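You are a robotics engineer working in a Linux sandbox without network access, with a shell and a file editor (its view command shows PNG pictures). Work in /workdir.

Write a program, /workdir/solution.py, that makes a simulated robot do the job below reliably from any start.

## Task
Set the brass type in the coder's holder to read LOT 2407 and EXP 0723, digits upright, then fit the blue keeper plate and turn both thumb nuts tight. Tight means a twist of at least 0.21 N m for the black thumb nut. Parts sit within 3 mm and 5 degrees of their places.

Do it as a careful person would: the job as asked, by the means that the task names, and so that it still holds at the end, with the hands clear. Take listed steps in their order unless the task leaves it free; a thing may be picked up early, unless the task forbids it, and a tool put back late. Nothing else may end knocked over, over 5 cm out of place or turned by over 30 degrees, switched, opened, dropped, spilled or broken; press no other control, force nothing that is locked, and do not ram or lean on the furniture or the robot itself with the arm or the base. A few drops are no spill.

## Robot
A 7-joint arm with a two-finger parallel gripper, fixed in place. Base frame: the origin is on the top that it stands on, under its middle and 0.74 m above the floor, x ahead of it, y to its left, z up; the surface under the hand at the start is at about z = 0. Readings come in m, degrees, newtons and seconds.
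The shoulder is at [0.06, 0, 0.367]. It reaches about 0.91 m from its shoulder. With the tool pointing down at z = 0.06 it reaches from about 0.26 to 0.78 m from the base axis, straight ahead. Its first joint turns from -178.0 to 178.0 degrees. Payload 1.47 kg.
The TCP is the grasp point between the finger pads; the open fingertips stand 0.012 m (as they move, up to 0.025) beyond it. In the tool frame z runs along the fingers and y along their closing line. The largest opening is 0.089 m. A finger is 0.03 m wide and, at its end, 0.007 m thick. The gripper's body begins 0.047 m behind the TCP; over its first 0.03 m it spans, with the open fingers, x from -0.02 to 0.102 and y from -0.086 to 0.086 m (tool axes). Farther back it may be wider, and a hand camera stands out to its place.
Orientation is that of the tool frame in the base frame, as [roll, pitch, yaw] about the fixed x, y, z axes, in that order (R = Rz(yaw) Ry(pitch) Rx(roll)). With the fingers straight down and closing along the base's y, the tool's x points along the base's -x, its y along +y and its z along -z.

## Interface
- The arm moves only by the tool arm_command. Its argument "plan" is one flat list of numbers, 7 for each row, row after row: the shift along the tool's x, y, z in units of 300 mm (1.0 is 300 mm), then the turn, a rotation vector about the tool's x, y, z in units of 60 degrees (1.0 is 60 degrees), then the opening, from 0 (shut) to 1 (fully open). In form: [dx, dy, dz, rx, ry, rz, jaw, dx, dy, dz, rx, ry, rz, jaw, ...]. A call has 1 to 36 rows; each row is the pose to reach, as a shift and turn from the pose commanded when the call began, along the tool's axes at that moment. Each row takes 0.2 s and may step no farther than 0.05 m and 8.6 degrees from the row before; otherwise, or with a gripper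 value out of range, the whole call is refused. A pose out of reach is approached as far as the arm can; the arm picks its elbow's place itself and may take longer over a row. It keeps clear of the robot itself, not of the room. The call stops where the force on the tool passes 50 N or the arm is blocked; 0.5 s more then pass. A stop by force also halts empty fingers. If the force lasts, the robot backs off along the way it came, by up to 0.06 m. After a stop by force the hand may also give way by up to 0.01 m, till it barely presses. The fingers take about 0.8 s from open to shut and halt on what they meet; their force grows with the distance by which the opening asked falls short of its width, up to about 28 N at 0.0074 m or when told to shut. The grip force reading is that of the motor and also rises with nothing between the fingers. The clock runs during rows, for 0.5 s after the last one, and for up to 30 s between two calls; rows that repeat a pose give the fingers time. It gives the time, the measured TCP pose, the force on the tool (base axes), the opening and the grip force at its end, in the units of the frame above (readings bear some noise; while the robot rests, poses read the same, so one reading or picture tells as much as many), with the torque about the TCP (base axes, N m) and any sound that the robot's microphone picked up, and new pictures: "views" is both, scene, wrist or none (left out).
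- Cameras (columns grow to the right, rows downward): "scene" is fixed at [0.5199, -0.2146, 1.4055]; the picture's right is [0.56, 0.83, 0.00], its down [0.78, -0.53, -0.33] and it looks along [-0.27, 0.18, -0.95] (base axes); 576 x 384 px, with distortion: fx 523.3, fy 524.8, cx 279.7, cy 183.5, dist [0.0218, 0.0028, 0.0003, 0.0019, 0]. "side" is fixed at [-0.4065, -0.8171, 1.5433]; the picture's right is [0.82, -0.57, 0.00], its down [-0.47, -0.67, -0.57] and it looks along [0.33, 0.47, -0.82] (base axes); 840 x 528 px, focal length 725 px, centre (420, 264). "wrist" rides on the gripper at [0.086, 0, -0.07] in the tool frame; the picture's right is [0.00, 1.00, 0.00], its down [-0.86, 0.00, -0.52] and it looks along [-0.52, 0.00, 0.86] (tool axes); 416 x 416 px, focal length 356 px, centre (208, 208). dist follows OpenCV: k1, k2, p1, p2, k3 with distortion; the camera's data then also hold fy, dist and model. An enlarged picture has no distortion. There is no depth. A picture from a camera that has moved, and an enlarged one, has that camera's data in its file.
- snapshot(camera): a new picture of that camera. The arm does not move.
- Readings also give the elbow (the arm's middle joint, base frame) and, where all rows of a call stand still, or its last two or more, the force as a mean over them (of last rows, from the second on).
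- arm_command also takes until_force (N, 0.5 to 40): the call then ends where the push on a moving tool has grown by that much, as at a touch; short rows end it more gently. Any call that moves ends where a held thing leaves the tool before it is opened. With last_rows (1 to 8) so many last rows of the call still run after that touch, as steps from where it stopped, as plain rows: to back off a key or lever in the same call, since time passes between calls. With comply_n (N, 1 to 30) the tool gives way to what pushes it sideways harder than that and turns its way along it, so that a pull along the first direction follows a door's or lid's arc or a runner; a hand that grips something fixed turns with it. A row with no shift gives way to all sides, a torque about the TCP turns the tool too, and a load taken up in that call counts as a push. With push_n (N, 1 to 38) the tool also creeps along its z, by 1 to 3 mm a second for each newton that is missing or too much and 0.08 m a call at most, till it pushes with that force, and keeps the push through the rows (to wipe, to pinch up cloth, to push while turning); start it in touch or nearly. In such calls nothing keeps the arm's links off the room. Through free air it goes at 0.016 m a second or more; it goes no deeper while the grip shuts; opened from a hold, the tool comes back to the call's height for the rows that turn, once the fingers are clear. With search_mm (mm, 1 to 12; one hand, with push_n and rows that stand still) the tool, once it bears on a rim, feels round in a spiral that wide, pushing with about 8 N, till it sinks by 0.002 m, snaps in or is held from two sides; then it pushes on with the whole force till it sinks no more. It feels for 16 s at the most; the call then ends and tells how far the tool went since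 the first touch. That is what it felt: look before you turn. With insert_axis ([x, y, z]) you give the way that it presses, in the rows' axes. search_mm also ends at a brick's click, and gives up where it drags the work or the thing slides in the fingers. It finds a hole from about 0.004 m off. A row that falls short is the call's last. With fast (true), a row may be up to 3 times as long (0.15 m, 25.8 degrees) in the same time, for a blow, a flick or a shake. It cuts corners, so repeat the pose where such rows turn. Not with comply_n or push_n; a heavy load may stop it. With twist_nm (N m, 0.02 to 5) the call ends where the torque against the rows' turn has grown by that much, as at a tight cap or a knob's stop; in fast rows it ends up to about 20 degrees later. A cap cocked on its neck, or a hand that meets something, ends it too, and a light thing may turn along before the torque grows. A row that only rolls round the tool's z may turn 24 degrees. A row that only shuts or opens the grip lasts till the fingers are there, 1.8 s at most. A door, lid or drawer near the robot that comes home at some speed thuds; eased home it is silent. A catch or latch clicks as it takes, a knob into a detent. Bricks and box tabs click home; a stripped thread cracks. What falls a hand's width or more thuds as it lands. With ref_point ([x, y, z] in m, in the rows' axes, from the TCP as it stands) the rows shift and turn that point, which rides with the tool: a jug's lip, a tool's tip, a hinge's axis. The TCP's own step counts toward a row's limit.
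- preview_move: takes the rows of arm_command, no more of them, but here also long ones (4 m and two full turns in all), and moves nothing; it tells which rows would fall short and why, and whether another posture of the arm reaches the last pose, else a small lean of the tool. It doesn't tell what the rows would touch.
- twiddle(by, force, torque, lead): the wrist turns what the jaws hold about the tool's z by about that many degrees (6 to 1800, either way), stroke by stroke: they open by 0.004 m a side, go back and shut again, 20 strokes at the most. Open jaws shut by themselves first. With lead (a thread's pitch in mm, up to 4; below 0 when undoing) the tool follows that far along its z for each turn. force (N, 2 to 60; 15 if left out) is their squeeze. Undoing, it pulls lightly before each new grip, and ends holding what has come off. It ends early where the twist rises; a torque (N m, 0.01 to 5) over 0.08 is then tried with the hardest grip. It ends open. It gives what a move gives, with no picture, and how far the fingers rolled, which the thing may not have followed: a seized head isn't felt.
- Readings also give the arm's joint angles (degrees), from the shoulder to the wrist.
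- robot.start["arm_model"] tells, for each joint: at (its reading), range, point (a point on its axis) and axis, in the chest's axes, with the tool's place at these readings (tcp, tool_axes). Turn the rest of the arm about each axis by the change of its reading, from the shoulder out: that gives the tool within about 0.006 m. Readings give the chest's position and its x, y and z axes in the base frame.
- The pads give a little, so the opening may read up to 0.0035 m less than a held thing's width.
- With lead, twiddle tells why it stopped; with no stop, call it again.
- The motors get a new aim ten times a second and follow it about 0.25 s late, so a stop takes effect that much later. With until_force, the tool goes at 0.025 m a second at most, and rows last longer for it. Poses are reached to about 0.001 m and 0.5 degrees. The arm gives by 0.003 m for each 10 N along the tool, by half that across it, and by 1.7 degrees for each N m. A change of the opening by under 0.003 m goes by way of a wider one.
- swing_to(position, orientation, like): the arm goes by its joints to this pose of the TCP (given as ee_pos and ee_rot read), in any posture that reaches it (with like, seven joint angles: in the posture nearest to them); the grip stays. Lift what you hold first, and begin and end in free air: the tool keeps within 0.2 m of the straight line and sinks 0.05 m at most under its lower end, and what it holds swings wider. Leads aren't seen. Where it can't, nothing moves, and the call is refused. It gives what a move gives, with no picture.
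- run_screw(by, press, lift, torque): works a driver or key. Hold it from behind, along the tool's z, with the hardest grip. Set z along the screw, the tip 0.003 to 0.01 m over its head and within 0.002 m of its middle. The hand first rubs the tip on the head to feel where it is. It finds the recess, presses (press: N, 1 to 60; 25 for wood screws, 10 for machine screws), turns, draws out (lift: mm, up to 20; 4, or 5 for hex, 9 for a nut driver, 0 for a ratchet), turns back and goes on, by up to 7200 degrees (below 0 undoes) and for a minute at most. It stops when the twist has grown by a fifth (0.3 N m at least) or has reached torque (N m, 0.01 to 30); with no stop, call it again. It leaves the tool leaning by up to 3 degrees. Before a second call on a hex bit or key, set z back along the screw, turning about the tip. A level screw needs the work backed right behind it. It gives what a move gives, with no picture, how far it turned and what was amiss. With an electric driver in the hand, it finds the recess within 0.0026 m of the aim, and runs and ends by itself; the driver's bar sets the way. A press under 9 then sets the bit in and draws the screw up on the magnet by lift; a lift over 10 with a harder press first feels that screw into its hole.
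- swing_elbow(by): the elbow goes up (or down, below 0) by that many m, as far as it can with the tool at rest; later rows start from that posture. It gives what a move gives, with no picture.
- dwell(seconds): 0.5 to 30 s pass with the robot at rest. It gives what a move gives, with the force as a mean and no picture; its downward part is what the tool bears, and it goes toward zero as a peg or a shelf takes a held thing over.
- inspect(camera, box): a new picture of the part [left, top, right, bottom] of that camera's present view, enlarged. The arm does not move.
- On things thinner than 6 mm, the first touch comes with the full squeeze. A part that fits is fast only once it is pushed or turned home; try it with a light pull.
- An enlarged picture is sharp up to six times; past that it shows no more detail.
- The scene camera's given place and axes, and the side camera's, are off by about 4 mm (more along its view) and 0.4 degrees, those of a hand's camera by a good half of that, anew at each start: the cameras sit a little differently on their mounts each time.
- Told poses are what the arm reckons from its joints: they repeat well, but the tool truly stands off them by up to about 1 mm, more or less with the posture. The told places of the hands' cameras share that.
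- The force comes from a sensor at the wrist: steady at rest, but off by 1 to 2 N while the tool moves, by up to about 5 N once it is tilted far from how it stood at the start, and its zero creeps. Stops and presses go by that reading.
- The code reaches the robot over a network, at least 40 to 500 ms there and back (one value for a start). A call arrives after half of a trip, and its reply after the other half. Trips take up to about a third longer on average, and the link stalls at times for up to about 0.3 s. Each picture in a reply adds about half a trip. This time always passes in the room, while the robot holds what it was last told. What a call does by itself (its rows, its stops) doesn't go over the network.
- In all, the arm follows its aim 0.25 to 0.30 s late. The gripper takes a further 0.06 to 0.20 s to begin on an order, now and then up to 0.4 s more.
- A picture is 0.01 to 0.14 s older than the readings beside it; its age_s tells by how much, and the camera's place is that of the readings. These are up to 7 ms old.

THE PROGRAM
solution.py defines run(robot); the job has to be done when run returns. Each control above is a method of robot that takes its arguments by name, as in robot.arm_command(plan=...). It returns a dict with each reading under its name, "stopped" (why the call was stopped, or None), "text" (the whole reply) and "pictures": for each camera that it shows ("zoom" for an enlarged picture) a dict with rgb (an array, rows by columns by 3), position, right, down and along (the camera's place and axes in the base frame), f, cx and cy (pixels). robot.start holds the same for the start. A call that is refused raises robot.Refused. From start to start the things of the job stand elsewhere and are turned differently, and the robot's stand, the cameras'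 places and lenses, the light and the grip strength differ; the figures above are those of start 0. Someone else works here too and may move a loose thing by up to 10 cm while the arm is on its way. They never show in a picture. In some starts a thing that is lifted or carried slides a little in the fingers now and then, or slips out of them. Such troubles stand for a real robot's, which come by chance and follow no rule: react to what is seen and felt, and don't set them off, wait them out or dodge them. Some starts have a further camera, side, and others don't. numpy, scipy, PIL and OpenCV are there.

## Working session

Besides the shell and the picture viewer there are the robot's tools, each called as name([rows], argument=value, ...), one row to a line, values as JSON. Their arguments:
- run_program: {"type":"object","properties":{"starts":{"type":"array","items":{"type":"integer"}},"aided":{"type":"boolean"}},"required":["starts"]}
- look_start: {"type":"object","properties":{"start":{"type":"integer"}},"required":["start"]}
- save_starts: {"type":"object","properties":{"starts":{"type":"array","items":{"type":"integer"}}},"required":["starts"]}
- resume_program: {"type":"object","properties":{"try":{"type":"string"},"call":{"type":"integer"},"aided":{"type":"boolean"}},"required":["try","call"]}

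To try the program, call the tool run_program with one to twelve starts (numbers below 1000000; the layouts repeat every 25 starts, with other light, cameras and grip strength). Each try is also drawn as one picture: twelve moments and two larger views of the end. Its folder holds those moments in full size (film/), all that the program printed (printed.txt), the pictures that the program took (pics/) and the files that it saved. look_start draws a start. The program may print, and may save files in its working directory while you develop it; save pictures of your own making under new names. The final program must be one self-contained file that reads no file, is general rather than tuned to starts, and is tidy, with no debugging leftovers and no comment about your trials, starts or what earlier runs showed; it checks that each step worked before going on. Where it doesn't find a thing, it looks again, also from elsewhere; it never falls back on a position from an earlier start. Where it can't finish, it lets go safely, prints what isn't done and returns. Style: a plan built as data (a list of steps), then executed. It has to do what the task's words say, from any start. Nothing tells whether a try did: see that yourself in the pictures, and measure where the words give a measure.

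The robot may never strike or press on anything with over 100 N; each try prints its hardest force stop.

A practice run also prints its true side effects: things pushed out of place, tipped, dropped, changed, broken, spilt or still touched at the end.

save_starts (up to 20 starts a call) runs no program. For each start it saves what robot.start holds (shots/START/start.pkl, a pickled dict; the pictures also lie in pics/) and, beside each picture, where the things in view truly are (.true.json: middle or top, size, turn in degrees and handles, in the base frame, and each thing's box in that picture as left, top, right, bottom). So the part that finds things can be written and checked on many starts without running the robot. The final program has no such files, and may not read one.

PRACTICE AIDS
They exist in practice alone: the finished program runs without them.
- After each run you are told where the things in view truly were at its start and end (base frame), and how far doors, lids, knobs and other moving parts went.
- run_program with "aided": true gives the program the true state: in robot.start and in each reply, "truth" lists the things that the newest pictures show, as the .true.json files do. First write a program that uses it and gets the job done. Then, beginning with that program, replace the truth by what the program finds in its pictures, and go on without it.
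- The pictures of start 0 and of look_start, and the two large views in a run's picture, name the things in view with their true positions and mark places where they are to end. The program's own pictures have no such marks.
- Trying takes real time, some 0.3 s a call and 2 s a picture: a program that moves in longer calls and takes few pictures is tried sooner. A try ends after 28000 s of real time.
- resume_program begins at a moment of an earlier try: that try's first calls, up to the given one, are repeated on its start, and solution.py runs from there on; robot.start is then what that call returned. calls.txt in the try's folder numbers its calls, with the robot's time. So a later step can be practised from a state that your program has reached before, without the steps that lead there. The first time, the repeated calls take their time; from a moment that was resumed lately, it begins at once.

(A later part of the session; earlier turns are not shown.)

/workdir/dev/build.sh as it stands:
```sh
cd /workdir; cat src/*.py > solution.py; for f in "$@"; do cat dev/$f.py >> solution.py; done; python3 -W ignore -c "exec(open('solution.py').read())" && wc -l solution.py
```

```bash
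cd /workdir && cat src/i_cell.py
```

```text
# ------------------------------------------------------------------ planning among the things

HOVER, SPARE_OPENING, TIGHT_GAP, TRAVEL_GAP, LEAVING_GAP = 0.07, 0.013, 0.0015, 0.018, 0.003
TALLEST_THING, TALLEST_PART, DRAG_LENGTH, STROKE = 0.32, 0.042, 0.05, 120
JOINT_WEIGHTS = np.array([1, 1, 1, 1, 0.6, 0.6, 0.3])
DETOUR_MEAN, DETOUR_SPREAD = np.array([(0, -25, 0, -25, 0, 0, 0), (20, 15, 20, 15, 25, 25, 40)])
Reach = namedtuple("Reach", "frame tool hover joints awkward")
Move = namedtuple("Move", "grasp taking aside")


def raised(frame, height):
    return shift(z=height) @ frame


def joint_span(a, b):
    return np.abs((a - b) * JOINT_WEIGHTS).max(-1)


def skewed(tools, angle):
    """Poses of the tool, each turned about the upright through its fingertips."""
    pivots = tools[:, :3, 3] + 0.02 * tools[:, :3, 2]
    result = turn("z", angle) @ tools
    result[:, :3, 3] += pivots - apply(turn("z", angle), pivots)
    return result


def hand_costs(tools, widths, obstacles):
    """How ill each pose of the open hand suits: the less it leans and the more room it has, the better."""
    leans, rolls, gaps = 180 - lean_of(tools), np.abs(tools[:, 2, 1]), np.zeros(len(tools))
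    for width in set(widths):
        which = (widths == width) & (rolls < 0.45) & (leans < 72)
        gaps[which] = hand_gaps(tools[which], width + SPARE_OPENING, obstacles, 13)
    costs = np.maximum(leans - 40, 0) / 30 + leans / 150 + 2 * rolls + 150 * np.maximum(0.004 - gaps, 0)
    return np.where(gaps > TIGHT_GAP, costs, np.inf)


class Cell:
    """What is known of the bench, and moves that keep clear of it."""

    def __init__(self, arm):
        self.arm, self.model = arm, arm.model
        self.things = []
        self.held, self.grasp = None, None
        self.bad_postures = []
        self.random = np.random.default_rng(0)

    def all(self, *kinds):
        return [thing for thing in self.things if thing.kind in kinds]

    def loose(self, *kinds):
        return [thing for thing in self.all(*kinds) if not thing.placed and thing is not self.held]

    def boxes(self, things):
        return np.concatenate([NOTHING] + [thing.boxes for thing in things if thing is not self.held])

    @property
    def holder(self):
        return self.all("holder")[0].frame

    @property
    def screens(self):
        return np.concatenate([STAND] + [moved(leaflet.frame, LEAFLET_PRINT) for leaflet in self.all("leaflet")])

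    @property
    def in_hand(self):
        """The pose of the held thing in the tool frame."""
        return inverse(self.grasp.tool)

    @property
    def load(self):
        return moved(self.in_hand, SHAPES[self.held.kind]) if self.held else NOTHING

    def obstacles(self, but=None):
        return np.concatenate([BENCH, grown(STAND, 0.001), COLUMN, self.boxes(thing for thing in self.things if thing is not but)])

    def on_bench(self, point, margin=0.0):
        local = apply(inverse(self.holder), point)
        return abs(local[0]) < 0.65 - margin and abs(local[1]) < 0.39 - margin

    def level_at(self, point, kinds=tuple(BASE_BOXES)):
        """The height of the bench, or of what stands on it, under a point."""
        bases = np.concatenate([BENCH, *(thing.boxes[:BASE_BOXES[thing.kind]] for thing in self.all(*kinds)
                                         if thing is not self.held)])
        return 0.2 - ray_depths(np.append(point[:2], 0.2), -UP[None], bases)[0]

    def arm_gaps(self, joints):
        """The gap between the arm's links and the furniture, for each row of joint angles."""
        _, middles, radii = self.model.balls(joints)
        outer = np.concatenate([BENCH, self.boxes(self.all("leaflet", "wall")), STAND[1:2]])
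        gaps = point_gaps(middles.reshape(-1, 3), outer).min(1).reshape(len(middles), -1) - radii
        own = point_gaps(middles[:, 5:].reshape(-1, 3), np.concatenate([STAND, COLUMN])).min(1)
        return np.minimum(gaps.min(1), (own.reshape(len(middles), -1) - radii[5:]).min(1))

    def room(self, joints, opening):
        """The gap round the arm, the hand and its load, for each row of joint angles.

        Low down there may be things that have not been seen yet.
        """
        tools = self.model.forward(joints)[0]
        hand = swept(tools, np.concatenate([hand_boxes(opening), self.load]))
        above = corners(hand)[..., 2].min(1) - (TALLEST_PART if self.all("leaflet") else TALLEST_THING)
        gaps = np.minimum(box_gaps(hand, self.obstacles(), 0.03), np.maximum(above, above / 10))
        return np.minimum(self.arm_gaps(joints), gaps.reshape(len(tools), -1).min(1))

    def reach(self, thing, frame, grasp, obstacles, seating=False, least=TIGHT_GAP):
        """How the hand can take or leave a thing at a pose, or None.

        For seating it has to come straight down, and with a nut it needs room for a stroke.
        A reach is awkward if it begins close to the robot's stand or swings the joints far.
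        """
        tool = frame @ grasp.tool
        if np.linalg.norm(apply(tool, -0.27 * UP) - self.model.shoulder) > 0.72:
            return None
        stroke = STROKE + 10 if seating and thing.kind == "nut" else 0
        hand = hand_boxes(grasp.width + SPARE_OPENING)
        hand = np.concatenate([hand_boxes(grasp.width)[:4], hand[:4], grown(hand[4:], 0.002)])
        hand = swept([tool @ turn("z", roll) for roll in range(0, stroke + 1, 10)], hand)
        if box_gap(hand, obstacles, 0.005) < least:
            return None
        postures = [joints for joints in self.model.postures([tool])[0]
                    if self.arm_gaps(joints) > 0.003 and joints[6] + stroke < self.model.high[6] - 5]
        body = moved(frame, SHAPES[thing.kind])
        ways = [UP, -tool[:3, 2], unit(UP / 2 - tool[:3, 2] * (1, 1, 0))]
        found = []
        for way in ways[:1 if seating else 3] if postures else ():
            steps = [pose(way * length) for length in np.linspace(0.01, HOVER, 7)]
            if box_gap(swept(steps, hand), obstacles, 0.005) < least:
                continue
            if not seating and box_gap(swept(steps[2:], body), obstacles, 0.005) < least:
                continue
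            joints, good = postures, True
            for step in steps[::2]:
                joints, fine = self.model.solve(step @ tool, joints, 6)
                good &= fine
            cramped = box_gap(moved(steps[-1], hand), np.concatenate([STAND, COLUMN])) < 0.018
            for low, high in zip(np.array(postures)[good], joints[good]):
                if self.arm_gaps(high) > 0.003:
                    awkward = (cramped or joint_span(low, high) > 32) + self.failures(high)
                    found.append(Reach(frame, tool, steps[-1] @ tool, high, awkward))
                    if not awkward:
                        return found[-1]
        return min(found, key=lambda reach: reach.awkward, default=None)

    def failures(self, joints):
        """How often a move has failed in about this posture."""
        return sum(int(joint_span(joints, other) < 15) for other in self.bad_postures)

    @contextlib.contextmanager
    def trying(self, joints):
        """Remember a posture in which a move fails."""
        try:
            yield
        except Setback:
            self.bad_postures.append(joints)
            raise

    def effort(self, joints):
        """How far off a posture is; one with the wrist turned over or near its stop counts as far."""
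        return joint_span(joints, self.arm.joints) + abs(joints[4]) + 30 * (abs(joints[6]) > 165)

    def reaches(self, thing, frames, grasp, **options):
        """The ways to take or leave a thing at equally good poses, the easiest first."""
        obstacles = self.obstacles(but=thing)
        found = filter(None, (self.reach(thing, frame, grasp, obstacles, **options) for frame in frames))
        return sorted(found, key=lambda reach: (reach.awkward, self.effort(reach.joints)))

    def route(self, end):
        """Postures that lead to the given one clear of everything, from trees of moves grown at both ends.

        A load is kept low; the longer the search lasts, the higher it may go.
        """
        ends = np.array([self.arm.joints, end])
        room = self.room(ends, self.arm.width)
        least = np.minimum(room, 0.6 * room) - 0.001
        ceiling = self.model.forward(ends)[0][:, 2, 3].max() + (0.04 if self.held else np.inf)

        def clear(a, b):
            joints = np.linspace(a, b, int(joint_span(a, b) / 2) + 4)
            wanted = np.minimum(TRAVEL_GAP, (least + 0.0006 * joint_span(joints[:, None], ends)).min(1))
            return self.model.forward(joints)[0][:, 2, 3].max() < ceiling and all(
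                (self.room(joints[k::4], self.arm.width) > wanted[k::4]).all() for k in range(4))

        trees = [[ends[0]]], [[ends[1]]]
        for attempt in range(1500):
            ceiling += 0.0005
            tree, other = trees[attempt % 2], trees[1 - attempt % 2]
            if attempt:
                aim = ends[0] + self.random.random() * (ends[1] - ends[0])
                aim += self.random.normal(DETOUR_MEAN, DETOUR_SPREAD) * self.random.uniform(0, 1.5)
                aim = np.clip(aim, self.model.low + 8, self.model.high - 8)
                path = min(tree, key=lambda path: joint_span(path[-1], aim))
                aim = path[-1] + (aim - path[-1]) * min(1, self.random.uniform(8, 40) / joint_span(path[-1], aim))
                if not clear(path[-1], aim):
                    continue
                tree.append(path + [aim])
            rest = min(other, key=lambda path: joint_span(path[-1], tree[-1][-1]))
            if clear(tree[-1][-1], rest[-1]):
                break
        else:
            raise Setback("there is no clear way for the arm")
        path, route = (tree[-1] + rest[::-1])[::-1 if attempt % 2 else 1], []
        while len(path) > 1:
            far = next(k for k in range(len(path) - 1, 0, -1) if k == 1 or clear(path[0], path[k]))
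            route += list(np.linspace(path[0], path[far], int(joint_span(path[0], path[far]) / 55) + 2)[1:])
            path = path[far:]
        return route

    def travel(self, goal, joints):
        """Swing to a pose and posture; a swing that the robot refuses is made in halves."""
        with self.trying(joints):
            route = self.route(joints)
            while route:
                try:
                    if not self.arm.swing(self.model.forward(route[0])[0][0] if route[1:] else goal, route[0]):
                        raise Setback("the arm was stopped on its way")
                    route.pop(0)
                except Refusal:
                    if joint_span(route[0], self.arm.joints) < 6 or len(route) > 30:
                        raise
                    route.insert(0, (route[0] + self.arm.joints) / 2)

    def take_view(self, tool, joints):
        """Go to a pose for looking, and get the fingers out of the picture."""
        self.travel(tool, joints)
        if self.arm.opening < FULL_OPENING:
            self.arm.grip(FULL_OPENING)

    def look_at(self, point, distances=(0.38, 0.28, 0.5), slants=(10, 25, 40, -10, -30), yaws=range(0, 360, 20)):
        """Bring the camera to a clear view of a point, slanted from upright; tells whether it could."""
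        lean = np.degrees(np.arccos(self.arm.mount[2, 2]))
        views = list(itertools.product(slants, yaws))
        for distance in distances:
            aim = pose(-apply(self.arm.mount, distance * UP))
            tools = [flat(*point, yaw) @ turn("x", 180) @ turn("y", lean - slant) @ aim for slant, yaw in views]
            options = [(abs(slant) + self.effort(joints) / 4 + 50 * self.failures(joints), tool, joints)
                       for (slant, _), tool, group in zip(views, tools, self.model.postures(tools)) for joints in group]
            for _, tool, joints in sorted(options, key=lambda option: option[0]):
                view = self.arm.view_from(tool, grown(self.screens, 0.012))
                if self.room(joints, FULL_OPENING) > 0.025 and view.shows(point + 0.03 * unit(view.eye - point))[0]:
                    self.take_view(tool, joints)
                    return True
        return False

    def openness(self, thing, places):
        """How much room a thing and the hand above it would have at each of the places (x, y)."""
        obstacles, points = self.obstacles(but=thing)[1:], np.column_stack([places, np.full(len(places), 0.03)])
        return np.minimum(point_gaps(points, obstacles).min(1) - thing.radius,
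                          point_gaps(points + 0.13 * UP, obstacles).min(1) - 0.08)

    def free_places(self, thing, rest):
        """Poses for a thing over free, handy parts of the bench: for each of a few places, every turn."""
        ring = np.concatenate([self.model.hub + radius * compass(range(-100, 101, 5))
                               for radius in np.arange(0.32, 0.61, 0.035)])
        places = [place for place, room in zip(ring, self.openness(thing, ring))
                  if room > 0.035 and self.on_bench((*place, 0), thing.radius + 0.07)]
        places.sort(key=lambda place: np.linalg.norm(place - thing.middle[:2]))
        return [[resting(thing.kind, rest, (*place, yaw), LEAVING_GAP) for yaw in range(0, 360, 30)]
                for place in places[:30:6]]

    def drag(self, thing):
        """How the shut fingertips can press on a thing and pull it toward the open: the reach and the pull, if any."""
        points, obstacles = corners(thing.boxes).reshape(-1, 3), self.obstacles(but=thing)
        top = points[points[:, 2] > points[:, 2].max() - 0.003].mean(0)
        pulls = DRAG_LENGTH * compass(range(0, 360, 20))
        radii = np.linalg.norm(top[:2] + pulls - self.model.hub, axis=1)
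        merits = np.minimum(self.openness(thing, top[:2] + pulls), 0.05) - np.abs(radii - 0.45) / 4
        for pull in pulls[np.argsort(-merits)[:9]]:
            steps = [shift(*share * pull) for share in np.linspace(0.15, 1, 7)]
            if box_gap(swept(steps, moved(shift(z=0.003), thing.boxes)), obstacles, 0.005) < 0:
                continue
            for tilt, yaw in itertools.product((0, 20, -20, 40, -40, 60, -60), range(0, 360, 30)):
                tool = (flat(*top, yaw) @ turn("x", 180) @ turn("y", tilt)
                        @ shift(np.sign(tilt) * FINGER_HALF_WIDTH, 0, -fingertip(0)))
                if box_gap(swept(steps, moved(tool, hand_boxes(0))), obstacles, 0.005) > TIGHT_GAP:
                    touch = Grasp(inverse(thing.frame) @ raised(tool, LEAVING_GAP), 0, 0)
                    reach = self.reach(thing, thing.frame, touch, obstacles)
                    if reach and reach.awkward < 2:
                        return reach, steps[-1]
        return None, None


class Errand:
    """The search for the moves that bring one thing to its seat."""

    def __init__(self, cell, thing, seats):
        self.cell, self.thing, self.tolerated = cell, thing, 0
        self.finals = seating_grasps(thing.kind)
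        self.seatings = cache(lambda index: cell.reaches(thing, seats, self.finals[index], seating=True))

    def reaches(self, frames, grasp):
        return [reach for reach in self.cell.reaches(self.thing, frames, grasp) if reach.awkward <= self.tolerated]

    def direct_move(self, frame):
        """The best move that takes the thing with a grasp which also serves to seat it, or None."""
        best, least = None, np.inf
        for index, grasp in enumerate(self.finals if lean_of(frame) < 12 else ()):
            takings = grasp.cost < least and self.reaches(self.thing.ways(frame), grasp)
            if takings and self.seatings(index):
                taking, seating = takings[0], self.seatings(index)[0]
                turns_over = (abs(taking.joints[4]) > 70) != (abs(seating.joints[4]) > 70)
                cost = grasp.cost + 0.4 * (turns_over + seating.awkward)
                best, least = (Move(grasp, taking, None), cost) if cost < least else (best, least)
        return best

    def turning_grasps(self, frame, rest):
        """Pairs of a pose and a grasp that suit the thing both as it lies and at rest on the bench, best first.

        A thing that is only to be shifted may be pinched askew.
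        """
        kind, table, best = self.thing.kind, all_grasps(self.thing.kind), {}
        tools, widths, costs = (np.array(column) for column in zip(*table))
        costs = costs + 8 * widths + hand_costs(resting(kind, rest, (0, 0, 0), LEAVING_GAP) @ tools, widths, BENCH)
        usable = np.flatnonzero(np.isfinite(costs))
        obstacles = np.concatenate([self.cell.obstacles(but=self.thing), moved(frame, SHAPES[kind])])
        skews = (0, -12, 12, -25, 25) if kind == "type" and rest[2, :3] @ frame[2, :3] > 0.95 else (0,)
        options = []
        for way, skew in itertools.product(self.thing.ways(frame), skews):
            takings = skewed(way @ tools[usable], skew)
            options += zip(costs[usable] + hand_costs(takings, widths[usable], obstacles) + abs(skew) / 25, usable, takings)
        for _, index, tool in sorted((option for option in options if option[0] < np.inf), key=lambda option: option[0]):
            best.setdefault((widths[index], *np.round(tool[:3, 1:3].ravel(), 1)), (tool @ inverse(tools[index]), table[index]))
        return best.values()

    def moves_aside(self, frame, rest):
        """Some moves that leave the thing at rest on a free place."""
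        takings = ((grasp, taking) for way, grasp in self.turning_grasps(frame, rest) for taking in self.reaches([way], grasp))
        places = self.cell.free_places(self.thing, rest)
        for grasp, taking in itertools.islice(takings, 4):
            leavings = (reach for frames in places for reach in self.reaches(frames, grasp)[:9:2])
            yield from (Move(grasp, taking, reach.frame) for reach in itertools.islice(leavings, 6))

    def first_move(self, frame, rests):
        """The first of the fewest moves that lead from a pose to the seat by way of the given rests, or None."""
        moves = (move for count, rest in enumerate(rests) for move in self.moves_aside(frame, rest)
                 if self.first_move(raised(move.aside, -LEAVING_GAP), rests[:count]))
        return self.direct_move(frame) or next(moves, None)

    @property
    def seat_is_free(self):
        return any(map(self.seatings, range(len(self.finals))))

    @cached_property
    def move(self):
        """The first move of the least awkward way to the seat, or None."""
        frame = self.thing.frame
        own = max(RESTS[self.thing.kind], key=lambda rest: rest[2, :3] @ frame[2, :3])
        rests = [np.eye(4), turn("y", 90), own] if lean_of(own) > 135 else [np.eye(4), own]
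        for self.tolerated in (0, 1, np.inf) if self.seat_is_free else ():
            move = self.first_move(frame, rests)
            if move:
                return move
        return None
```

```bash
cd /workdir && cat src/j_eyes.py
```

```text
# ------------------------------------------------------------------ looking

TOURS = [(0.26, 20), (0.36, 28), (0.3, 5)]
PATTERNS = {"holder": HOLDER_PATTERN, "leaflet": LEAFLET_PATTERN, "tray": TRAY_PATTERN, "plate": PLATE_PATTERN}
GOOD_MATCH, PLATE_LEVELS = 0.68, (0, 0.015, 0.03, 0.045)
ROUGH_PLATE_FIT = (0.004, 0.004, 0.008, 4, 4, 3), (0.008, 0.005, 0.003)
POCKET_ROWS = np.array([box((-0.036, 0.036), (y - 0.011, y + 0.011), (0, BLOCK_TOP)) for y in (-ROW_OFFSET, ROW_OFFSET)])
ROW_NAMES = np.array([(x, side * y, BLOCK_TOP) for x in np.arange(-0.062, -0.042, 0.001)
                      for y in (0.021, 0.024, 0.027) for side in (-1, 1)])


class Eyes:
    """Finds and measures things with the wrist camera, and keeps the cell's list of them true."""

    def __init__(self, cell):
        self.cell, self.arm = cell, cell.arm
        self.losses = []

    def shoot(self, point=None, span=None):
        """A picture; in a wide one the leaflet is left out, as it bears drawings of the parts."""
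        return self.arm.shoot(self.cell.screens if point is None else STAND, point, span)

    def tour(self, radius, tilt):
        """Go round the base high above the bench, pausing at each view."""
        way = -1 if self.arm.tool[1, 3] > 0 else 1
        for azimuth in way * np.arange(-90, 91, 30):
            tool = (flat(*self.cell.model.hub, 0, azimuth) @ flat(radius, 0, 0.62, 194)
                    @ turn("x", 180) @ turn("y", tilt) @ pose(-self.arm.mount[:3, 3]))
            for joints in self.cell.model.postures([tool])[0][:1]:
                with contextlib.suppress(Setback):
                    self.cell.take_view(tool, joints)
                    yield

    def survey(self):
        """Find the holder and all that stands round it."""
        cell, pictures = self.cell, []
        cell.things = []
        self.arm.slide(raised(self.arm.tool, max(0, 0.4 - self.arm.tool[2, 3])), stride=0.04)
        for radius, tilt in TOURS:
            pictures += [self.shoot() for _ in self.tour(radius, tilt)]
            (match, leaflet, _), (other_match, holder, _) = (locate(pictures, PATTERNS[k]) for k in ("leaflet", "holder"))
            if min(match, other_match) > GOOD_MATCH:
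                break
        else:
            raise Setback("the holder and its leaflet were not found")
        if apply(inverse(holder), leaflet[:3, 3])[1] < 0:
            holder = holder @ turn("z", 180)
        cell.things = [Thing("holder", holder), Thing("wall", holder), Thing("leaflet", leaflet)]
        self.calibrate()
        for picture in pictures:
            picture.mount = self.arm.mount
        self.update("leaflet", pictures)
        pictures = [picture.behind(cell.screens) for picture in pictures]
        for kind in ("tray", "plate"):
            self.update(kind, pictures)
        self.visit([spot for picture in pictures for _, spot in self.unexplained(picture)])
        for thing in self.unsure():
            self.study(thing)

    def calibrate(self):
        """Measure the holder, and the camera's true place on the hand, from views all round the pockets."""
        holder, pictures = self.cell.all("holder")[0], []
        middle = apply(holder.frame, BLOCK_TOP * UP)
        views = [((0.36, 0.3), (10, 25, -10), range(0, 360, 20))]
        views += [((0.22, 0.27), (30, 15, 40), range(yaw, yaw + 70, 15)) for yaw in range(0, 360, 90)]
        for view in views:
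            with contextlib.suppress(Setback):
                if self.cell.look_at(middle, *view):
                    pictures.append(self.shoot(middle, 0.14))
        if len(pictures) < 2:
            raise Setback("the holder could not be seen from close by")
        frame, share = fit_edges(pictures, "grey", POCKET_EDGES, holder.frame, (0.004, 0.004, 0.0005, 0.05, 0.05, 2),
                                 (0.005, 0.003, 0.0015, 0.0008, 0.0005), mount_leeway=(0.002,) * 3 + (0.3,) * 3)
        if share < 0.6:
            raise Setback("the pockets do not show where they should")

        def lettering(frame):
            return sum(np.nanstd(sample(p.grey, p.project(apply(frame, ROW_NAMES))[None])) for p in pictures)

        holder.frame = max(frame, frame @ turn("z", 180), key=lettering)
        self.arm.mount = pictures[0].mount

    def update(self, kind, pictures, levels=(0,)):
        """Note where the pictures show one of the large things, if they do."""
        cell, known = self.cell, self.cell.all(kind)
        found = [locate(pictures, PATTERNS[kind], level, lambda frame: cell.on_bench(frame[:3, 3])) for level in levels]
        match, frame, picture = max(found, key=lambda result: result[0])
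        if match < GOOD_MATCH or kind == "plate" and fit_plate(picture, frame, *ROUGH_PLATE_FIT)[1] < 0.7:
            return
        if known:
            known[0].frame = frame
        else:
            cell.things.append(Thing(kind, frame))

    def unexplained(self, picture):
        """Spots on the bench that may be type or nuts and that nothing known accounts for."""
        cell = self.cell
        picture = picture.behind(grown(cell.boxes(cell.all("type", "nut")), 0.003))
        pictures = {"type": picture, "nut": picture.behind(moved(cell.holder, POCKET_ROWS))}
        return [(kind, spot) for kind in pictures for spot in spots(pictures[kind], kind) if cell.on_bench(spot)]

    def scan(self, near=None):
        """Take a close look at whatever is new in the present view, or near a point in it."""
        picture = self.shoot()
        for kind, spot in self.unexplained(picture):
            fresh = all(np.linalg.norm(thing.middle[:2] - spot[:2]) > 0.012 for thing in self.cell.all("type", "nut"))
            if fresh and picture.shows(spot, 12)[0] and (near is None or np.linalg.norm(spot - near) < 0.13):
                self.examine(kind, spot)
        return picture

    def visit(self, places):
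        """Scan each of the places from above."""
        while places:
            place = min(places, key=lambda place: np.linalg.norm(place - self.arm.tool[:3, 3]))
            places = [other for other in places if np.linalg.norm(other - place) > 0.01]
            with contextlib.suppress(Setback):
                if self.cell.look_at(place):
                    picture = self.scan()
                    places = [other for other in places if not picture.shows(other, 30, grown(picture.screens, 0.01))[0]]

    def circle(self, place):
        """Go round a place, pausing at a close view from each of three sides."""
        for yaw in (0, 120, 240):
            with contextlib.suppress(Setback):
                if self.cell.look_at(place, (0.22, 0.28, 0.36), (25, 40, 10), range(yaw, yaw + 100, 20)):
                    yield

    def standing_type(self, picture, point):
        """The type near a point that stands upright, on something or in a pocket, and whose label can be read."""
        found = []
        for digit, frame in read_labels(picture, point + 0.018 * UP, [UP], (0.003, 0.003, 0.03, 6, 6, 10)):
            label = apply(frame, TYPE_HEIGHT * UP)
            floors = [self.cell.level_at(label)]
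            floors += [POCKET_FLOOR for pocket in POCKETS if apart(self.cell.holder @ pocket, frame) < 0.007]
            floor = min(floors, key=lambda floor: abs(floor - frame[2, 3]))
            if abs(floor - frame[2, 3]) < 0.01 and lean_of(frame) < 6:
                frame = flat(*picture.on_plane(picture.project(label), (floor + TYPE_HEIGHT) * UP)[:2], floor, yaw_of(frame))
                found.append(Thing("type", frame, digit))
        return [thing for thing in found if apart(thing.frame, pose(point)) < 0.022 and not self.on_its_back(picture, thing)]

    def on_its_back(self, picture, thing):
        """Whether the brass shows that the label which was read is the one on the front."""
        outline = self.outline([picture], "type", thing.middle)
        return outline.overlap(thing.frame @ shift(z=TYPE_HEIGHT) @ inverse(FRONT_LABEL)) > outline.overlap(thing.frame) + 0.14

    def standing_nut(self, picture, point):
        """The nut near a point, if it stands with its black face up."""
        frame, share = fit_nut(picture, pose(point - 0.018 * UP), (0.003, 0.003, 0.0005, 0.1, 0.1, 0.1))
        return [Thing("nut", frame)] if share > 0.7 else []

    def outline(self, pictures, kind, point):
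        """The outline of a piece of type or a nut at a point, with what may look like it left out."""
        cell = self.cell
        others = [thing for thing in cell.all(kind) if thing.placed or apart(pose(thing.middle), pose(point)) > 0.016]
        screens = np.concatenate([cell.boxes(others), moved(cell.holder, POCKET_ROWS) if kind == "nut" else cell.screens])
        return Outline([picture.behind(screens) for picture in pictures], kind, point)

    def examine(self, kind, point, picture=None):
        """Look closely for a piece of type or a nut at a point; notes and returns what is there."""
        cell, level = self.cell, self.cell.level_at(point)
        picture, point = picture or self.shoot(point, 0.075), np.append(point[:2], level + 0.018)
        placed = [thing for thing in cell.all(kind) if thing.placed]
        seen = (self.standing_type if kind == "type" else self.standing_nut)(picture, point)
        seen = [thing for thing in seen if all(apart(thing.frame, other.frame) > 0.007 for other in placed)]
        if not seen:
            frame, overlap = self.outline([picture], kind, point - 0.008 * UP).fit(level)
            if overlap > (0.3 if kind == "type" else 0.6):
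                seen = [Thing(kind, shift(*Thing(kind, frame).middle[:2], level), sure=False)]
        covered = [point[:2]] + [thing.middle[:2] for thing in seen]
        for old in cell.loose(kind):
            if np.linalg.norm(covered - old.middle[:2], axis=1).min() < 0.012:
                cell.things.remove(old)
        cell.things += seen
        return min(seen, key=lambda thing: np.linalg.norm(thing.middle - point), default=None)

    def unsure(self):
        """The things of which it is not known how they lie, as long as they stay so."""
        return (thing for thing in self.cell.loose("type", "nut") if thing in self.cell.things and not thing.sure)

    def study(self, thing):
        """Look at a thing from three sides to tell how it lies."""
        pictures = []
        for _ in self.circle(thing.middle):
            pictures.append(self.shoot(thing.middle, 0.085))
            thing = self.examine(thing.kind, thing.middle, pictures[-1])
            if not thing or thing.sure:
                return
        if pictures:
            outline = self.outline(pictures, thing.kind, thing.middle - 0.008 * UP)
            fits = [outline.fit(thing.frame[2, 3], may_lean=True)]
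            if thing.kind == "type":
                fits += [(frame, outline.overlap(frame) + 0.15) for frame in label_poses(pictures, thing.middle)]
            frame, overlap = max(fits, key=lambda fit: fit[1])
            if overlap > 0.55 and lean_of(frame) > 2:
                thing.frame, thing.sure = frame, True
        if thing.kind == "nut" and not thing.sure:
            self.cell.things.remove(thing)

    def confirm(self, thing):
        """From close above a loose thing: the thing as it lies now, or None if it has gone."""
        found, fit = thing, 1.0
        if thing.kind == "plate":
            thing.frame, fit = fit_plate(self.shoot(), thing.frame, (0.008, 0.008, 0.006, 4, 4, 3), (0.012, 0.008, 0.004, 0.002, 0.001))
        elif lean_of(thing.frame) > 2:
            outline = self.outline([self.shoot(thing.middle, 0.085)], thing.kind, thing.middle)
            thing.frame, fit = outline.refine(thing.frame, Outline.LEVEL_STEPS)
        else:
            found = self.examine(thing.kind, thing.middle)
        if not found or not found.sure or fit < (0.6 if thing.kind == "plate" else 0.5):
            self.lose(thing, thing.middle)
            return None
        self.scan(near=found.middle)
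        return found if found in self.cell.things else None

    def lose(self, thing, place):
        self.cell.things = [other for other in self.cell.things if other is not thing]
        self.losses.append(np.append(place[:2], 0.018))

    def review(self, place, **view):
        """Look afresh at everything loose round a place."""
        cell = self.cell
        with contextlib.suppress(Setback):
            if cell.look_at(place, **view):
                picture = self.shoot()
                self.update("tray", [picture])
                if not any(thing.placed for thing in cell.all("plate")):
                    self.update("plate", [picture], PLATE_LEVELS)
                for thing in cell.loose("type", "nut"):
                    if thing in cell.things and np.linalg.norm(thing.middle - place) < 0.12 and picture.shows(thing.middle, 20)[0]:
                        self.examine(thing.kind, thing.middle)
                self.scan()
        for thing in self.unsure():
            self.study(thing)

    def search(self):
        """Look ever more widely for something that is missing, pausing after each look."""
        places, self.losses = self.losses, []
        for place in places:
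            self.review(place)
        yield
        for yaw, place in itertools.product((0, 120, 240), places):
            self.review(place, slants=(30, 45, 15), yaws=range(yaw, yaw + 120, 20))
            yield
        for radius, tilt in TOURS:
            for _ in self.tour(radius, tilt):
                picture = self.shoot()
                if not self.cell.all("plate"):
                    self.update("plate", [picture], PLATE_LEVELS)
                for kind, spot in self.unexplained(picture):
                    self.examine(kind, spot)
                for thing in self.unsure():
                    self.study(thing)
                yield

    def find(self, kind, digit):
        """The loose things of this kind and digit, and fallen type that may be it; what lies on the holder comes first."""
        def rank(thing):
            return self.cell.level_at(thing.middle, ["holder"]) < 0.003, lean_of(thing.frame) > 2, apart(thing.frame, self.cell.holder)

        for _ in self.search():
            things = [thing for thing in self.cell.loose(kind) if thing.sure and thing.digit in (digit, None)]
            if things:
                return sorted(things, key=rank)
        raise Setback(f"no loose {kind} {digit or ''} was found")

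    def measure(self, kind, frame, slack=1.0):
        """The true pose of a thing that should be near a pose, in the hand or in its seat, and its digit.

        slack is how far it may lean across the fingers, in degrees.
        """
        cell = self.cell
        if kind == "type":
            picture, leeway = self.shoot(apply(frame, 0.022 * UP), 0.065), (0.003, 0.003, 0.003, slack, 6, 5)
            labels = read_labels(picture, apply(frame, TYPE_HEIGHT * UP), [frame[:3, 2]], leeway)
            digit, found = min(labels, key=lambda item: apart(item[1], frame), default=(None, None))
            if not labels or apart(found, frame) > 0.012:
                return None, None
            return fit_type(picture, found, leeway, cell.boxes(cell.all("holder"))), digit
        if kind == "plate":
            hiding = grown(cell.boxes(cell.all("type")), 0.001)
            found, share = fit_plate(self.shoot(), frame, (0.004, 0.004, 0.004, 3, 3, 3), (0.006, 0.003, 0.0015, 0.001), hiding)
        else:
            found, share = fit_nut(self.shoot(apply(frame, NUT_HEIGHT * UP), 0.06), frame, (0.003, 0.003, 0.003, 4, 4, 0.1))
        return found if share > 0.6 else None, None

    def measure_holder(self):
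        """Correct the holder's pose for the way that the arm stands now, from its empty pockets."""
        cell, holder = self.cell, self.cell.all("holder")[0]
        filled = [thing for thing in cell.all("type") if thing.placed]
        edges = np.vstack([edges for pocket, edges in zip(POCKETS, np.split(POCKET_EDGES, len(POCKETS)))
                           if all(apart(holder.frame @ pocket, thing.frame) > 0.005 for thing in filled)])
        hiding = grown(np.concatenate([cell.boxes(filled), moved(self.arm.tool, cell.load)]), 0.001)
        picture = self.shoot(apply(holder.frame, edges[:, :3]).mean(0), 0.03 + np.ptp(edges[:, :2], axis=0).max())
        frame, share = fit_edges([picture], "grey", edges, holder.frame, (0.001, 0.001, 0.0003, 0.02, 0.02, 0.1),
                                 (0.0012, 0.0006, 0.0004), hiding)
        if share > 0.6:
            self.move_holder(frame)

    def move_holder(self, frame):
        change = frame @ inverse(self.cell.holder)
        for thing in self.cell.things:
            if thing.placed or thing.kind == "holder":
                thing.frame = change @ thing.frame
```

```bash
cd /workdir && cat src/k_job.py; cat dev/trace.py dev/drop.py
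```

```text
# ------------------------------------------------------------------ doing the job

Part = namedtuple("Part", "name kind digit seat")
ENTRY = {"type": BLOCK_TOP - POCKET_FLOOR, "plate": POCKET_FLOOR + TYPE_HEIGHT - BLOCK_TOP,
         "nut": STUD_TOP - BLOCK_TOP - PLATE_THICKNESS}
SEARCH_WIDTHS_MM, MOST_STROKES = (2, 2, 3, 4), 26
SEAT_TOLERANCE = {"type": 0.008, "plate": 0.0045, "nut": 0.0045}
BEARING_TWIST, ENOUGH_TWIST, WANTED_TWIST = 0.15, 0.26, 0.34


class Job:
    """The actions that the steps of the plan are made of. Each checks its own result."""

    def __init__(self, robot):
        self.arm = Arm(robot)
        self.cell = Cell(self.arm)
        self.eyes = Eyes(self.cell)
        self.way_out = None
        self.fitted = {}

    def seats(self, part):
        return [self.cell.holder @ part.seat @ way for way in SAME_WAYS[part.kind]]

    def check_hold(self):
        """Make sure that the held thing is still between the fingers."""
        cell = self.cell
        if not -0.0045 < self.arm.width - cell.grasp.width < 0.009:
            thing, cell.held = cell.held, None
            self.eyes.lose(thing, apply(self.arm.tool, cell.in_hand[:3, 3]))
            raise Setback(f"the {thing.kind} is not in the fingers")

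    def lower(self, tool, force):
        """Go in from the hover till the tool stands at a pose or touches something; tells how far it fell short."""
        self.arm.slide(tool, stride=0.006, until_force=force)
        return np.linalg.norm(tool[:3, 3] - self.arm.tool[:3, 3])

    def touch_down(self, reach):
        """Go in from the hover, and slowly on down till something is touched."""
        self.way_out = reach.hover
        self.arm.slide(nudge_toward(reach.tool, reach.hover, 0.02))
        if self.lower(raised(reach.tool, 0.002), 3) < 0.002:
            self.arm.slide(raised(reach.tool, -LEAVING_GAP - 0.004), stride=0.0012, until_force=3)

    def back_out(self):
        if self.way_out is not None:
            self.arm.slide(self.way_out, stride=0.015)
            self.way_out = None

    def release(self):
        self.arm.grip(self.cell.grasp.width + SPARE_OPENING)
        self.cell.held = None

    def take(self, thing, move):
        """Pick a thing up; tells whether it did, or whether a closer look calls for a new plan."""
        arm, cell = self.arm, self.cell
        arm.grip(move.grasp.width + SPARE_OPENING)
        cell.travel(move.taking.hover, move.taking.joints)
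        aim = inverse(thing.frame) @ move.taking.frame
        found = self.eyes.confirm(thing)
        if not found or found.digit != thing.digit:
            return False
        reach = cell.reach(found, found.frame @ aim, move.grasp, cell.obstacles(but=found))
        if not reach or np.any(np.greater(difference(reach.hover, arm.tool), (0.015, 12))):
            return False
        self.way_out = reach.hover
        with cell.trying(move.taking.joints):
            arm.slide(reach.hover)
            arm.slide(nudge_toward(reach.tool, reach.hover, 0.03))
            arm.settle(nudge_toward(reach.tool, reach.hover, 0.03))
            if self.lower(reach.tool, 7) > 0.003:
                raise Setback(f"the hand did not get down to the {thing.kind}")
        arm.grip(0)
        cell.held, cell.grasp = found, move.grasp
        self.check_hold()
        self.back_out()
        self.check_hold()
        return True

    def set_down(self, *choices):
        """Leave the held thing at a pose out of the first list of poses that the hand can reach."""
        cell, thing = self.cell, self.cell.held
        for reach in (reach for frames in choices for reach in cell.reaches(thing, frames, cell.grasp)):
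            cell.travel(reach.hover, reach.joints)
            self.touch_down(reach)
            self.check_hold()
            self.release()
            self.eyes.lose(thing, Thing(thing.kind, reach.frame).middle)
            self.back_out()
            return
        raise Setback(f"there is no place to leave the {thing.kind}")

    def drag(self, thing):
        """Pull a thing that cannot be grasped toward the open."""
        arm, place, (reach, pull) = self.arm, thing.middle, self.cell.drag(thing)
        if not reach:
            self.eyes.review(place)
            raise Setback(f"the {thing.kind} is out of the hand's reach")
        self.cell.travel(reach.hover, reach.joints)
        found = self.eyes.confirm(thing)
        if found and np.linalg.norm(found.middle - place) < 0.005:
            self.eyes.lose(found, place)
            arm.grip(0)
            self.touch_down(reach)
            arm.slide(pull @ arm.tool, stride=0.004, **arm.downward(4))
            self.way_out = pose(reach.hover[:3, 3] - reach.tool[:3, 3]) @ arm.tool
            self.back_out()

    def fetch(self, part):
        """Get a part into the hand, held so that it can go into its seat."""
        for _ in range(12):
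            errands = [Errand(self.cell, thing, self.seats(part)) for thing in self.eyes.find(part.kind, part.digit)]
            errands = [errand for errand in errands if errand.seat_is_free]
            if not errands:
                self.eyes.review(self.cell.holder[:3, 3])
                raise Setback(f"something is in the way of {part.name}")
            errand = next((errand for errand in errands if errand.move), errands[0])
            if not errand.move:
                self.drag(errand.thing)
            elif self.take(errand.thing, errand.move):
                if errand.move.aside is None:
                    return
                self.set_down([errand.move.aside])
        raise Setback(f"the {part.kind} could not be taken")

    def measure_grasp(self):
        """See how the held thing really sits in the fingers."""
        cell = self.cell
        frame, digit = self.eyes.measure(cell.held.kind, self.arm.tool @ cell.in_hand, slack=0.3)
        if frame is None or digit != cell.held.digit:
            raise Setback(f"the {cell.held.kind} does not sit in the fingers as it should")
        cell.grasp = cell.grasp._replace(tool=inverse(frame) @ self.arm.tool)

    def bring(self, part):
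        """Carry the held part over its seat; gives the seat as it will lie in it, in the holder's frame."""
        cell = self.cell
        for reach in cell.reaches(cell.held, self.seats(part), cell.grasp, seating=True)[:1]:
            cell.travel(reach.hover, reach.joints)
            self.way_out = reach.hover
            return inverse(cell.holder) @ reach.frame
        raise Setback(f"the {part.kind} cannot be brought to its seat")

    def height_over(self, seat):
        return (inverse(seat) @ self.arm.tool @ self.cell.in_hand)[2, 3]

    def press_in(self, seat, depth, force):
        """Line the held thing up over a seat and lower it to a depth below its entry, or till it touches."""
        arm, cell = self.arm, self.cell
        self.measure_grasp()
        if not cell.reach(cell.held, seat, cell.grasp, cell.obstacles(), seating=True, least=0.0003):
            raise Setback(f"the {cell.held.kind} has slid too far in the fingers")
        entry = raised(seat, ENTRY[cell.held.kind] + 0.003) @ cell.grasp.tool
        arm.slide(entry, stride=0.01, until_force=15)
        arm.settle(entry, cell.in_hand[:3, 3])
        arm.slide(raised(arm.tool, -0.003 - depth), stride=0.002, until_force=force)
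        self.check_hold()

    def leave(self, part, frame):
        """Let go of the held thing in its seat."""
        self.fitted[part.name] = self.cell.held
        self.cell.held.frame, self.cell.held.placed = frame, True
        self.release()

    def in_seat(self, part):
        thing = self.fitted.get(part.name)
        return thing if thing and thing.placed else None

    def check_seat(self, part, highest=0.0):
        """Make sure by eye that a part sits in its seat or up to a height above it; gives its pose as seen."""
        thing = self.fitted[part.name]
        for _ in itertools.chain([None], self.eyes.circle(thing.middle)):
            frame, digit = self.eyes.measure(part.kind, thing.frame)
            if frame is not None and digit == part.digit:
                level = np.clip(frame[2, 3], part.seat[2, 3], part.seat[2, 3] + highest)
                distance, angle = difference(frame, raised(thing.frame, level - thing.frame[2, 3]))
                if distance < SEAT_TOLERANCE[part.kind] and angle < 7:
                    return frame
        thing.placed = False
        self.eyes.lose(thing, thing.middle)
        raise Setback(f"{part.name} does not show in its seat")

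    def survey(self):
        self.eyes.survey()

    def bring_out(self, part):
        """Move hemmed-in or fallen type to a free place while the holder is still empty."""
        for thing in self.eyes.find(part.kind, part.digit):
            move = thing in self.cell.things and Errand(self.cell, thing, self.seats(part)).move
            if move and move.aside is not None:
                if not self.take(thing, move):
                    raise Setback(f"the {part.kind} is not quite where it was")
                self.set_down([move.aside])

    def fit(self, part):
        """Put a piece of type or the plate into its seat, feeling round for it if it meets a rim."""
        arm, cell, entry = self.arm, self.cell, ENTRY[part.kind]
        self.fetch(part)
        seat = self.bring(part)
        if part.kind == "type":
            self.eyes.measure_holder()
        seat = cell.holder @ seat
        for width in SEARCH_WIDTHS_MM:
            self.press_in(seat, entry + 0.002, 6)
            if entry / 2 < self.height_over(seat) < entry + 0.003:
                arm.rows([np.eye(4)] * 2, search_mm=width, **arm.downward(8))
            if self.height_over(seat) < entry / 2:
                break
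            arm.slide(raised(arm.tool, 0.008), stride=0.003)
        else:
            raise Setback(f"{part.name} does not go in")
        arm.slide(raised(arm.tool, -max(self.height_over(seat), 0)), stride=0.002, until_force=6)
        self.leave(part, seat)
        self.back_out()
        self.check_seat(part)

    def proofread(self, *parts):
        """Read the whole text once more; a piece that is not right is set afresh."""
        for part in parts:
            if not self.in_seat(part):
                self.fit(part)
        if not self.cell.look_at(apply(self.cell.holder, 0.05 * UP), distances=(0.24, 0.3, 0.38)):
            raise Setback("the text cannot be seen")
        for part in parts:
            self.check_seat(part)

    def stroke(self, middle, **options):
        """Turn the gripped nut down its thread, about a point; tells whether nothing stopped it."""
        tool = self.arm.tool
        steps = [inverse(tool) @ flat(*middle - THREAD_PITCH * angle / 360 * UP, -angle) @ pose(-middle) @ tool
                 for angle in np.linspace(0, STROKE, 17)[1:]]
        return not self.arm.rows(steps, **options)["stopped"]

    def start_nut(self, part):
        """Put a nut on its stud and give it the first stroke."""
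        arm, cell = self.arm, self.cell
        self.fetch(part)
        seat = cell.holder @ self.bring(part)
        self.press_in(seat, 0.004, 3)
        if abs(self.height_over(seat) - ENTRY["nut"]) > 0.003:
            raise Setback(f"{part.name} did not meet its stud")
        self.stroke((arm.tool @ cell.in_hand)[:3, 3])
        self.check_hold()
        self.leave(part, raised(seat, ENTRY["nut"] - 0.001))
        self.back_out()

    def wrench(self, zero):
        """Turn the gripped nut on in small steps till the wrist feels the wanted twist; gives the most it felt."""
        twists = [0.0]
        while twists[-1] < WANTED_TWIST and len(twists) <= STROKE / 4:
            self.arm.rows([turn("z", 1.5), turn("z", 3)])
            twists.append(self.arm.twist - zero)
        return max(twists)

    def tighten(self, part):
        """Run a nut down its stud, stroke by stroke, till it bears on the plate, then wrench it tight."""
        arm, cell = self.arm, self.cell
        if not self.in_seat(part):
            self.start_nut(part)
        nut, grasp = self.in_seat(part), seating_grasps("nut")[0]
        reach = next(iter(cell.reaches(nut, self.seats(part), grasp, seating=True)), None)
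        if not reach:
            raise Setback(f"there is no room to turn {part.name}")
        seen, floor = self.check_seat(part, ENTRY["nut"]), part.seat[2, 3]
        arm.grip(grasp.width + SPARE_OPENING)
        cell.travel(reach.hover, reach.joints)
        nut.frame = flat(*seen[:2, 3], np.clip(seen[2, 3], floor, floor + ENTRY["nut"]), yaw_of(reach.frame))
        bearing = tight = False
        for _ in range(MOST_STROKES):
            start = nut.frame @ grasp.tool
            self.way_out = raised(start, HOVER)
            with cell.trying(reach.joints):
                arm.slide(start, stride=0.01)
                arm.settle(start)
                if difference(start, arm.tool)[0] > 0.003:
                    raise Setback(f"the hand did not get down to {part.name}")
            zero = arm.twist
            arm.grip(0)
            if bearing:
                bearing, tight = False, self.wrench(zero) > ENOUGH_TWIST
            else:
                bearing = not self.stroke(arm.tool[:3, 3], twist_nm=BEARING_TWIST)
                nut.frame[2, 3] = max(floor, nut.frame[2, 3] - THREAD_PITCH * STROKE / 360)
            arm.grip(grasp.width + SPARE_OPENING)
            if tight:
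                break
        self.way_out = raised(arm.tool, HOVER)
        self.back_out()
        if self.check_seat(part, ENTRY["nut"])[2, 3] > floor + 0.003 or not tight:
            raise Setback(f"{part.name} does not come tight")

    def withdraw(self):
        self.arm.slide(raised(self.arm.tool, 0.05))

    def recover(self):
        """Come away from a setback with an empty hand."""
        cell = self.cell
        if cell.held:
            with contextlib.suppress(Setback):
                self.check_hold()
        if not cell.held and self.way_out is not None and self.arm.opening == 0:
            self.arm.grip(self.arm.width + SPARE_OPENING)
        self.back_out()
        if cell.held:
            self.set_down(*(frames for rest in RESTS[cell.held.kind] for frames in cell.free_places(cell.held, rest)))

    def let_go(self):
        """Give up: leave what is held on a free place, or else gently on whatever lies below it."""
        with contextlib.suppress(Setback):
            self.recover()
        if self.cell.held:
            with contextlib.suppress(Setback):
                self.way_out = self.arm.tool
                self.lower(raised(self.arm.tool, -self.height_over(np.eye(4))), 3)
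                self.release()
                self.back_out()


# ------------------------------------------------------------------ the plan

Step = namedtuple("Step", "name action parts")
LOT, EXP = "2407", "0723"
PLACES = [f"place {place} of {row}" for row in ("LOT", "EXP") for place in (1, 2, 3, 4)]
TYPE = [Part(f"the {digit} in {place}", "type", digit, pocket) for digit, place, pocket in zip(LOT + EXP, PLACES, POCKETS)]
PLATE = Part("the keeper plate", "plate", None, shift(z=BLOCK_TOP))
NUTS = [Part(f"the {side} thumb nut", "nut", None, shift(x, 0, BLOCK_TOP + PLATE_THICKNESS))
        for side, x in (("left", -STUD_OFFSET), ("right", STUD_OFFSET))]
TRIES = 12

PLAN = [
    Step("find the holder and the parts", Job.survey, []),
    *[Step(f"make room to take {part.name}", Job.bring_out, [part]) for part in TYPE],
    *[Step(f"set {part.name}", Job.fit, [part]) for part in TYPE],
    Step("read the text over", Job.proofread, TYPE),
    Step(f"fit {PLATE.name}", Job.fit, [PLATE]),
    *[Step(f"tighten {part.name}", Job.tighten, [part]) for part in NUTS],
    Step("take the hand clear", Job.withdraw, []),
]


def carry_out(job, step):
    """Try a step till it has worked; tells whether it did."""
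    for _ in range(TRIES):
        try:
            job.recover()
            step.action(job, *step.parts)
            return True
        except Setback as setback:
            print(f"Setback ({step.name}): {setback}")
    return False


def run(robot):
    job = Job(robot)
    for index, step in enumerate(PLAN):
        if not carry_out(job, step):
            job.let_go()
            print("Not done:", "; ".join(left.name for left in PLAN[index:]))
            return
    print(f"Done: the holder reads LOT {LOT} and EXP {EXP}, the plate is on and both nuts are tight.")


# ---- TRACE (dev only)
import time as _time, traceback as _tb, pickle as _pk
np.set_printoptions(precision=1, suppress=True, linewidth=200)
_J = {'t': 0, 'pics': [], 'job': None, 'truth': {}}
def _mm(v): return (np.asarray(v) * 1e3).round(1)
def _f(F): return 'None' if F is None else f"{_mm(F[:3,3])} y{yaw_of(F):.1f} l{lean_of(F):.1f}"
def _rel(A, B):
    D = inverse(A) @ B
    return f"{_mm(D[:3,3])} r{Rotation.from_matrix(D[:3,:3]).as_rotvec(degrees=True).round(1)}"
_LOG = []
def _say(*a): _LOG.append(' '.join(map(str, (f"{_J['t']:.0f}s #{_J.get('n',0)}", *a))))
_print = print
def print(*a, **k): _say('>>', *a); _print(*a, **k)
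def _wrap(cls, name, after=None, before=None):
    old = getattr(cls, name)
    def new(self, *a, **k):
        b = before(self, *a, **k) if before else None
        r = old(self, *a, **k)
        if after: after(self, r, b, *a, **k)
        return r
    setattr(cls, name, new)
def _note(s, r, b, *a):
    _J['t'] = r.get('time_s', 0); _J['last'] = r
_wrap(Arm, 'note', _note)
def _call(s, r, b, control, **k):
    extra = [l for l in r['text'].split('\n') if l.split(':')[0] in ('sound', 'sounds', 'heard') or 'short' in l]
    if control == 'twiddle' or 'search_mm' in k or (r['stopped'] and 'as much as was asked' not in r['stopped'] and 'torque grew' not in r['stopped']) or extra:
        _say('CALL', control, 'search' * ('search_mm' in k), (r['stopped'] or '')[:60], [e[-95:] for e in extra], 'F', r['ft_force'], r['torque'], 'w', r['gripper_width'], r.get('fingers rolled'), _f(s.tool), s.joints.round().astype(int))
    if control == 'swing_to':
        d = np.abs(s.joints - k['like']).max()
        if d > 8: _say('swing off by', round(d), np.round(k['like']), s.joints.round())
_wrap(Arm, 'call', lambda *a, **k: _call(*a, **k))
_ocall = Arm.call
def _call2(s, control, **k):
    _J['n'] = _J.get('n', 0) + 1
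    try: return _ocall(s, control, **k)
    except Setback as e:
        _say('RAISED', str(e)[:150], control, s.joints.round(), _f(s.tool), np.round(k.get('like', 0)), _mm(k.get('position', 0))); raise
Arm.call = _call2
def _shoot(s, r, b, *a):
    _J['n'] = _J.get('n', 0) + 1
    _J['pics'].append(dict(rgb=r.rgb.astype(np.uint8), f=r.focal, cx=r.middle[0], cy=r.middle[1], tool=r.tool, mount=r.mount, screens=r.screens, n=_J['n'], width=s.width))
_wrap(Arm, 'shoot', _shoot)
_wrap(Eyes, 'calibrate', lambda s, r, b: _say('calibrated', _f(s.cell.holder), 'mount', _rel(b, s.arm.mount)), lambda s: s.arm.mount)
_wrap(Eyes, 'survey', lambda s, r, b: _say('things', '; '.join(f"{t.kind[0]}{t.digit or ''} {(t.middle[:2]*1e3).round().astype(int)}" + (' lying' if lean_of(t.frame) > 20 else '') + '?' * (not t.sure) for t in s.cell.things), 'pics', len(_J['pics'])))
_wrap(Eyes, 'confirm', lambda s, r, b, t: _say('confirm', t.kind, t.digit, (f'{r.digit} {_rel(b, r.frame)}' if r else 'GONE')), lambda s, t: t.frame)
_wrap(Eyes, 'measure', lambda s, r, b, kind, F, **k: _say('  measure', kind, r[1], _rel(F, r[0]) if r[0] is not None else 'FAILED', 'pic', len(_J['pics']) - 1))
_wrap(Eyes, 'measure_holder', lambda s, r, b: _say('  holder', _rel(b, s.cell.holder)), lambda s: s.cell.holder)
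_wrap(Eyes, 'review', lambda s, r, b, p, **k: _say('review', _mm(p), [(t.kind[0] + '?' * (not t.sure), t.digit, round(lean_of(t.frame))) for t in s.cell.loose('type', 'nut', 'plate') if np.linalg.norm(t.middle - p) < .15]))
_wrap(Job, 'take', lambda s, r, b, t, m: _say('took', t.kind, t.digit, r, (round(lean_of(m.grasp.tool)), 'aside' * (m.aside is not None), 'awk', m.taking.awkward), 'w', s.arm.width, 'q5', round(s.arm.joints[4])))
_wrap(Job, 'press_in', lambda s, r, b, seat, *a: _say('  pressed', _rel(seat, s.arm.tool @ s.cell.in_hand), 'F', _J['last']['ft_force'], _J['last']['torque'], 'q5', round(s.arm.joints[4])))
_wrap(Eyes, 'study', lambda s, r, b, t: _say('study', t.kind, _mm(t.middle), [(u.kind[0] + '?' * (not u.sure), u.digit, _mm(u.middle), u.frame[2, :3].round(2).tolist()) for u in s.cell.loose('type', 'nut') if np.linalg.norm(u.middle - t.middle) < .03], 'pic', len(_J['pics']) - 1))
_wrap(Job, 'wrench', lambda s, r, b, z: _say('  wrench', round(r, 2), 'zero', z, _J['last']['torque'], _J['last']['grip_force']))
_wrap(Job, 'stroke', lambda s, r, b, *a, **k: _say('  stroke', r, _J['last']['torque'], _J['last']['ft_force'], _mm(s.arm.tool[:3, 3]), s.arm.joints.round()))
_wrap(Job, 'drag', lambda s, r, b, t: _say('DRAGGED', t.kind, _mm(b), _mm(s.arm.tool[:3, 3])), lambda s, t: t.middle)
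_oi = Job.__init__
def _init(s, robot): _oi(s, robot); _J['job'] = s
Job.__init__ = _init
_oc = carry_out
def carry_out(job, step):
    _say('==', step.name)
    _J.setdefault('states', []).append((step.name, _J.get('n', 0), copy.deepcopy(job.cell.things), job.arm.mount))
    for nm, t in job.fitted.items(): t.name = nm
    _J['states'][-1] = (step.name, _J.get('n', 0), copy.deepcopy(job.cell.things), job.arm.mount)
    return _oc(job, step)
_run = run
def run(robot):
    t0 = _time.time()
    try: _run(robot)
    except Exception: print(_tb.format_exc()[-1500:])
    print('end; real', round(_time.time() - t0), 'cpu', round(_time.process_time()), 'pics', len(_J['pics']))
    open('trace.txt', 'w').write('\n'.join(_LOG) + '\n')
    _pk.dump(dict(pics=_J['pics'], states=[(a, n, [vars(t) for t in T], m) for a, n, T, m in _J.get('states', [])]), open('log.pkl', 'wb'))


# ---- DROP HOOK (dev only)
_otake = Job.take
_D = {'n': {}, 'rng': None}
_MOST = {'type': 3, 'plate': 1, 'nut': 2}
def _take(s, thing, move):
    r = _otake(s, thing, move)
    if _D['rng'] is None: _D['rng'] = np.random.default_rng(int(abs(s.cell.holder[0, 3]) * 1e7))
    rng = _D['rng']; k = thing.kind
    if r and move.aside is None and _D['n'].get(k, 0) < _MOST[k] and rng.random() < {'type': .4, 'plate': .7, 'nut': .7}[k]:
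        _D['n'][k] = _D['n'].get(k, 0) + 1
        a = s.arm; home = a.tool
        tilt = {'type': rng.uniform(5, 22), 'plate': rng.uniform(0, 5), 'nut': rng.uniform(10, 35)}[k]
        a.slide(raised(a.tool, .01) @ turn('y', tilt) @ turn('x', rng.uniform(-8, 8) * (k != 'plate')))
        a.grip(move.grasp.width + .008); a.grip(0); _say('DROPPED', k, thing.digit, _mm(a.tool[:3, 3]))
        s.check_hold()
    return r
Job.take = _take
```

```bash
cd /workdir && sh dev/build.sh trace drop
```

```text
2066 solution.py
```

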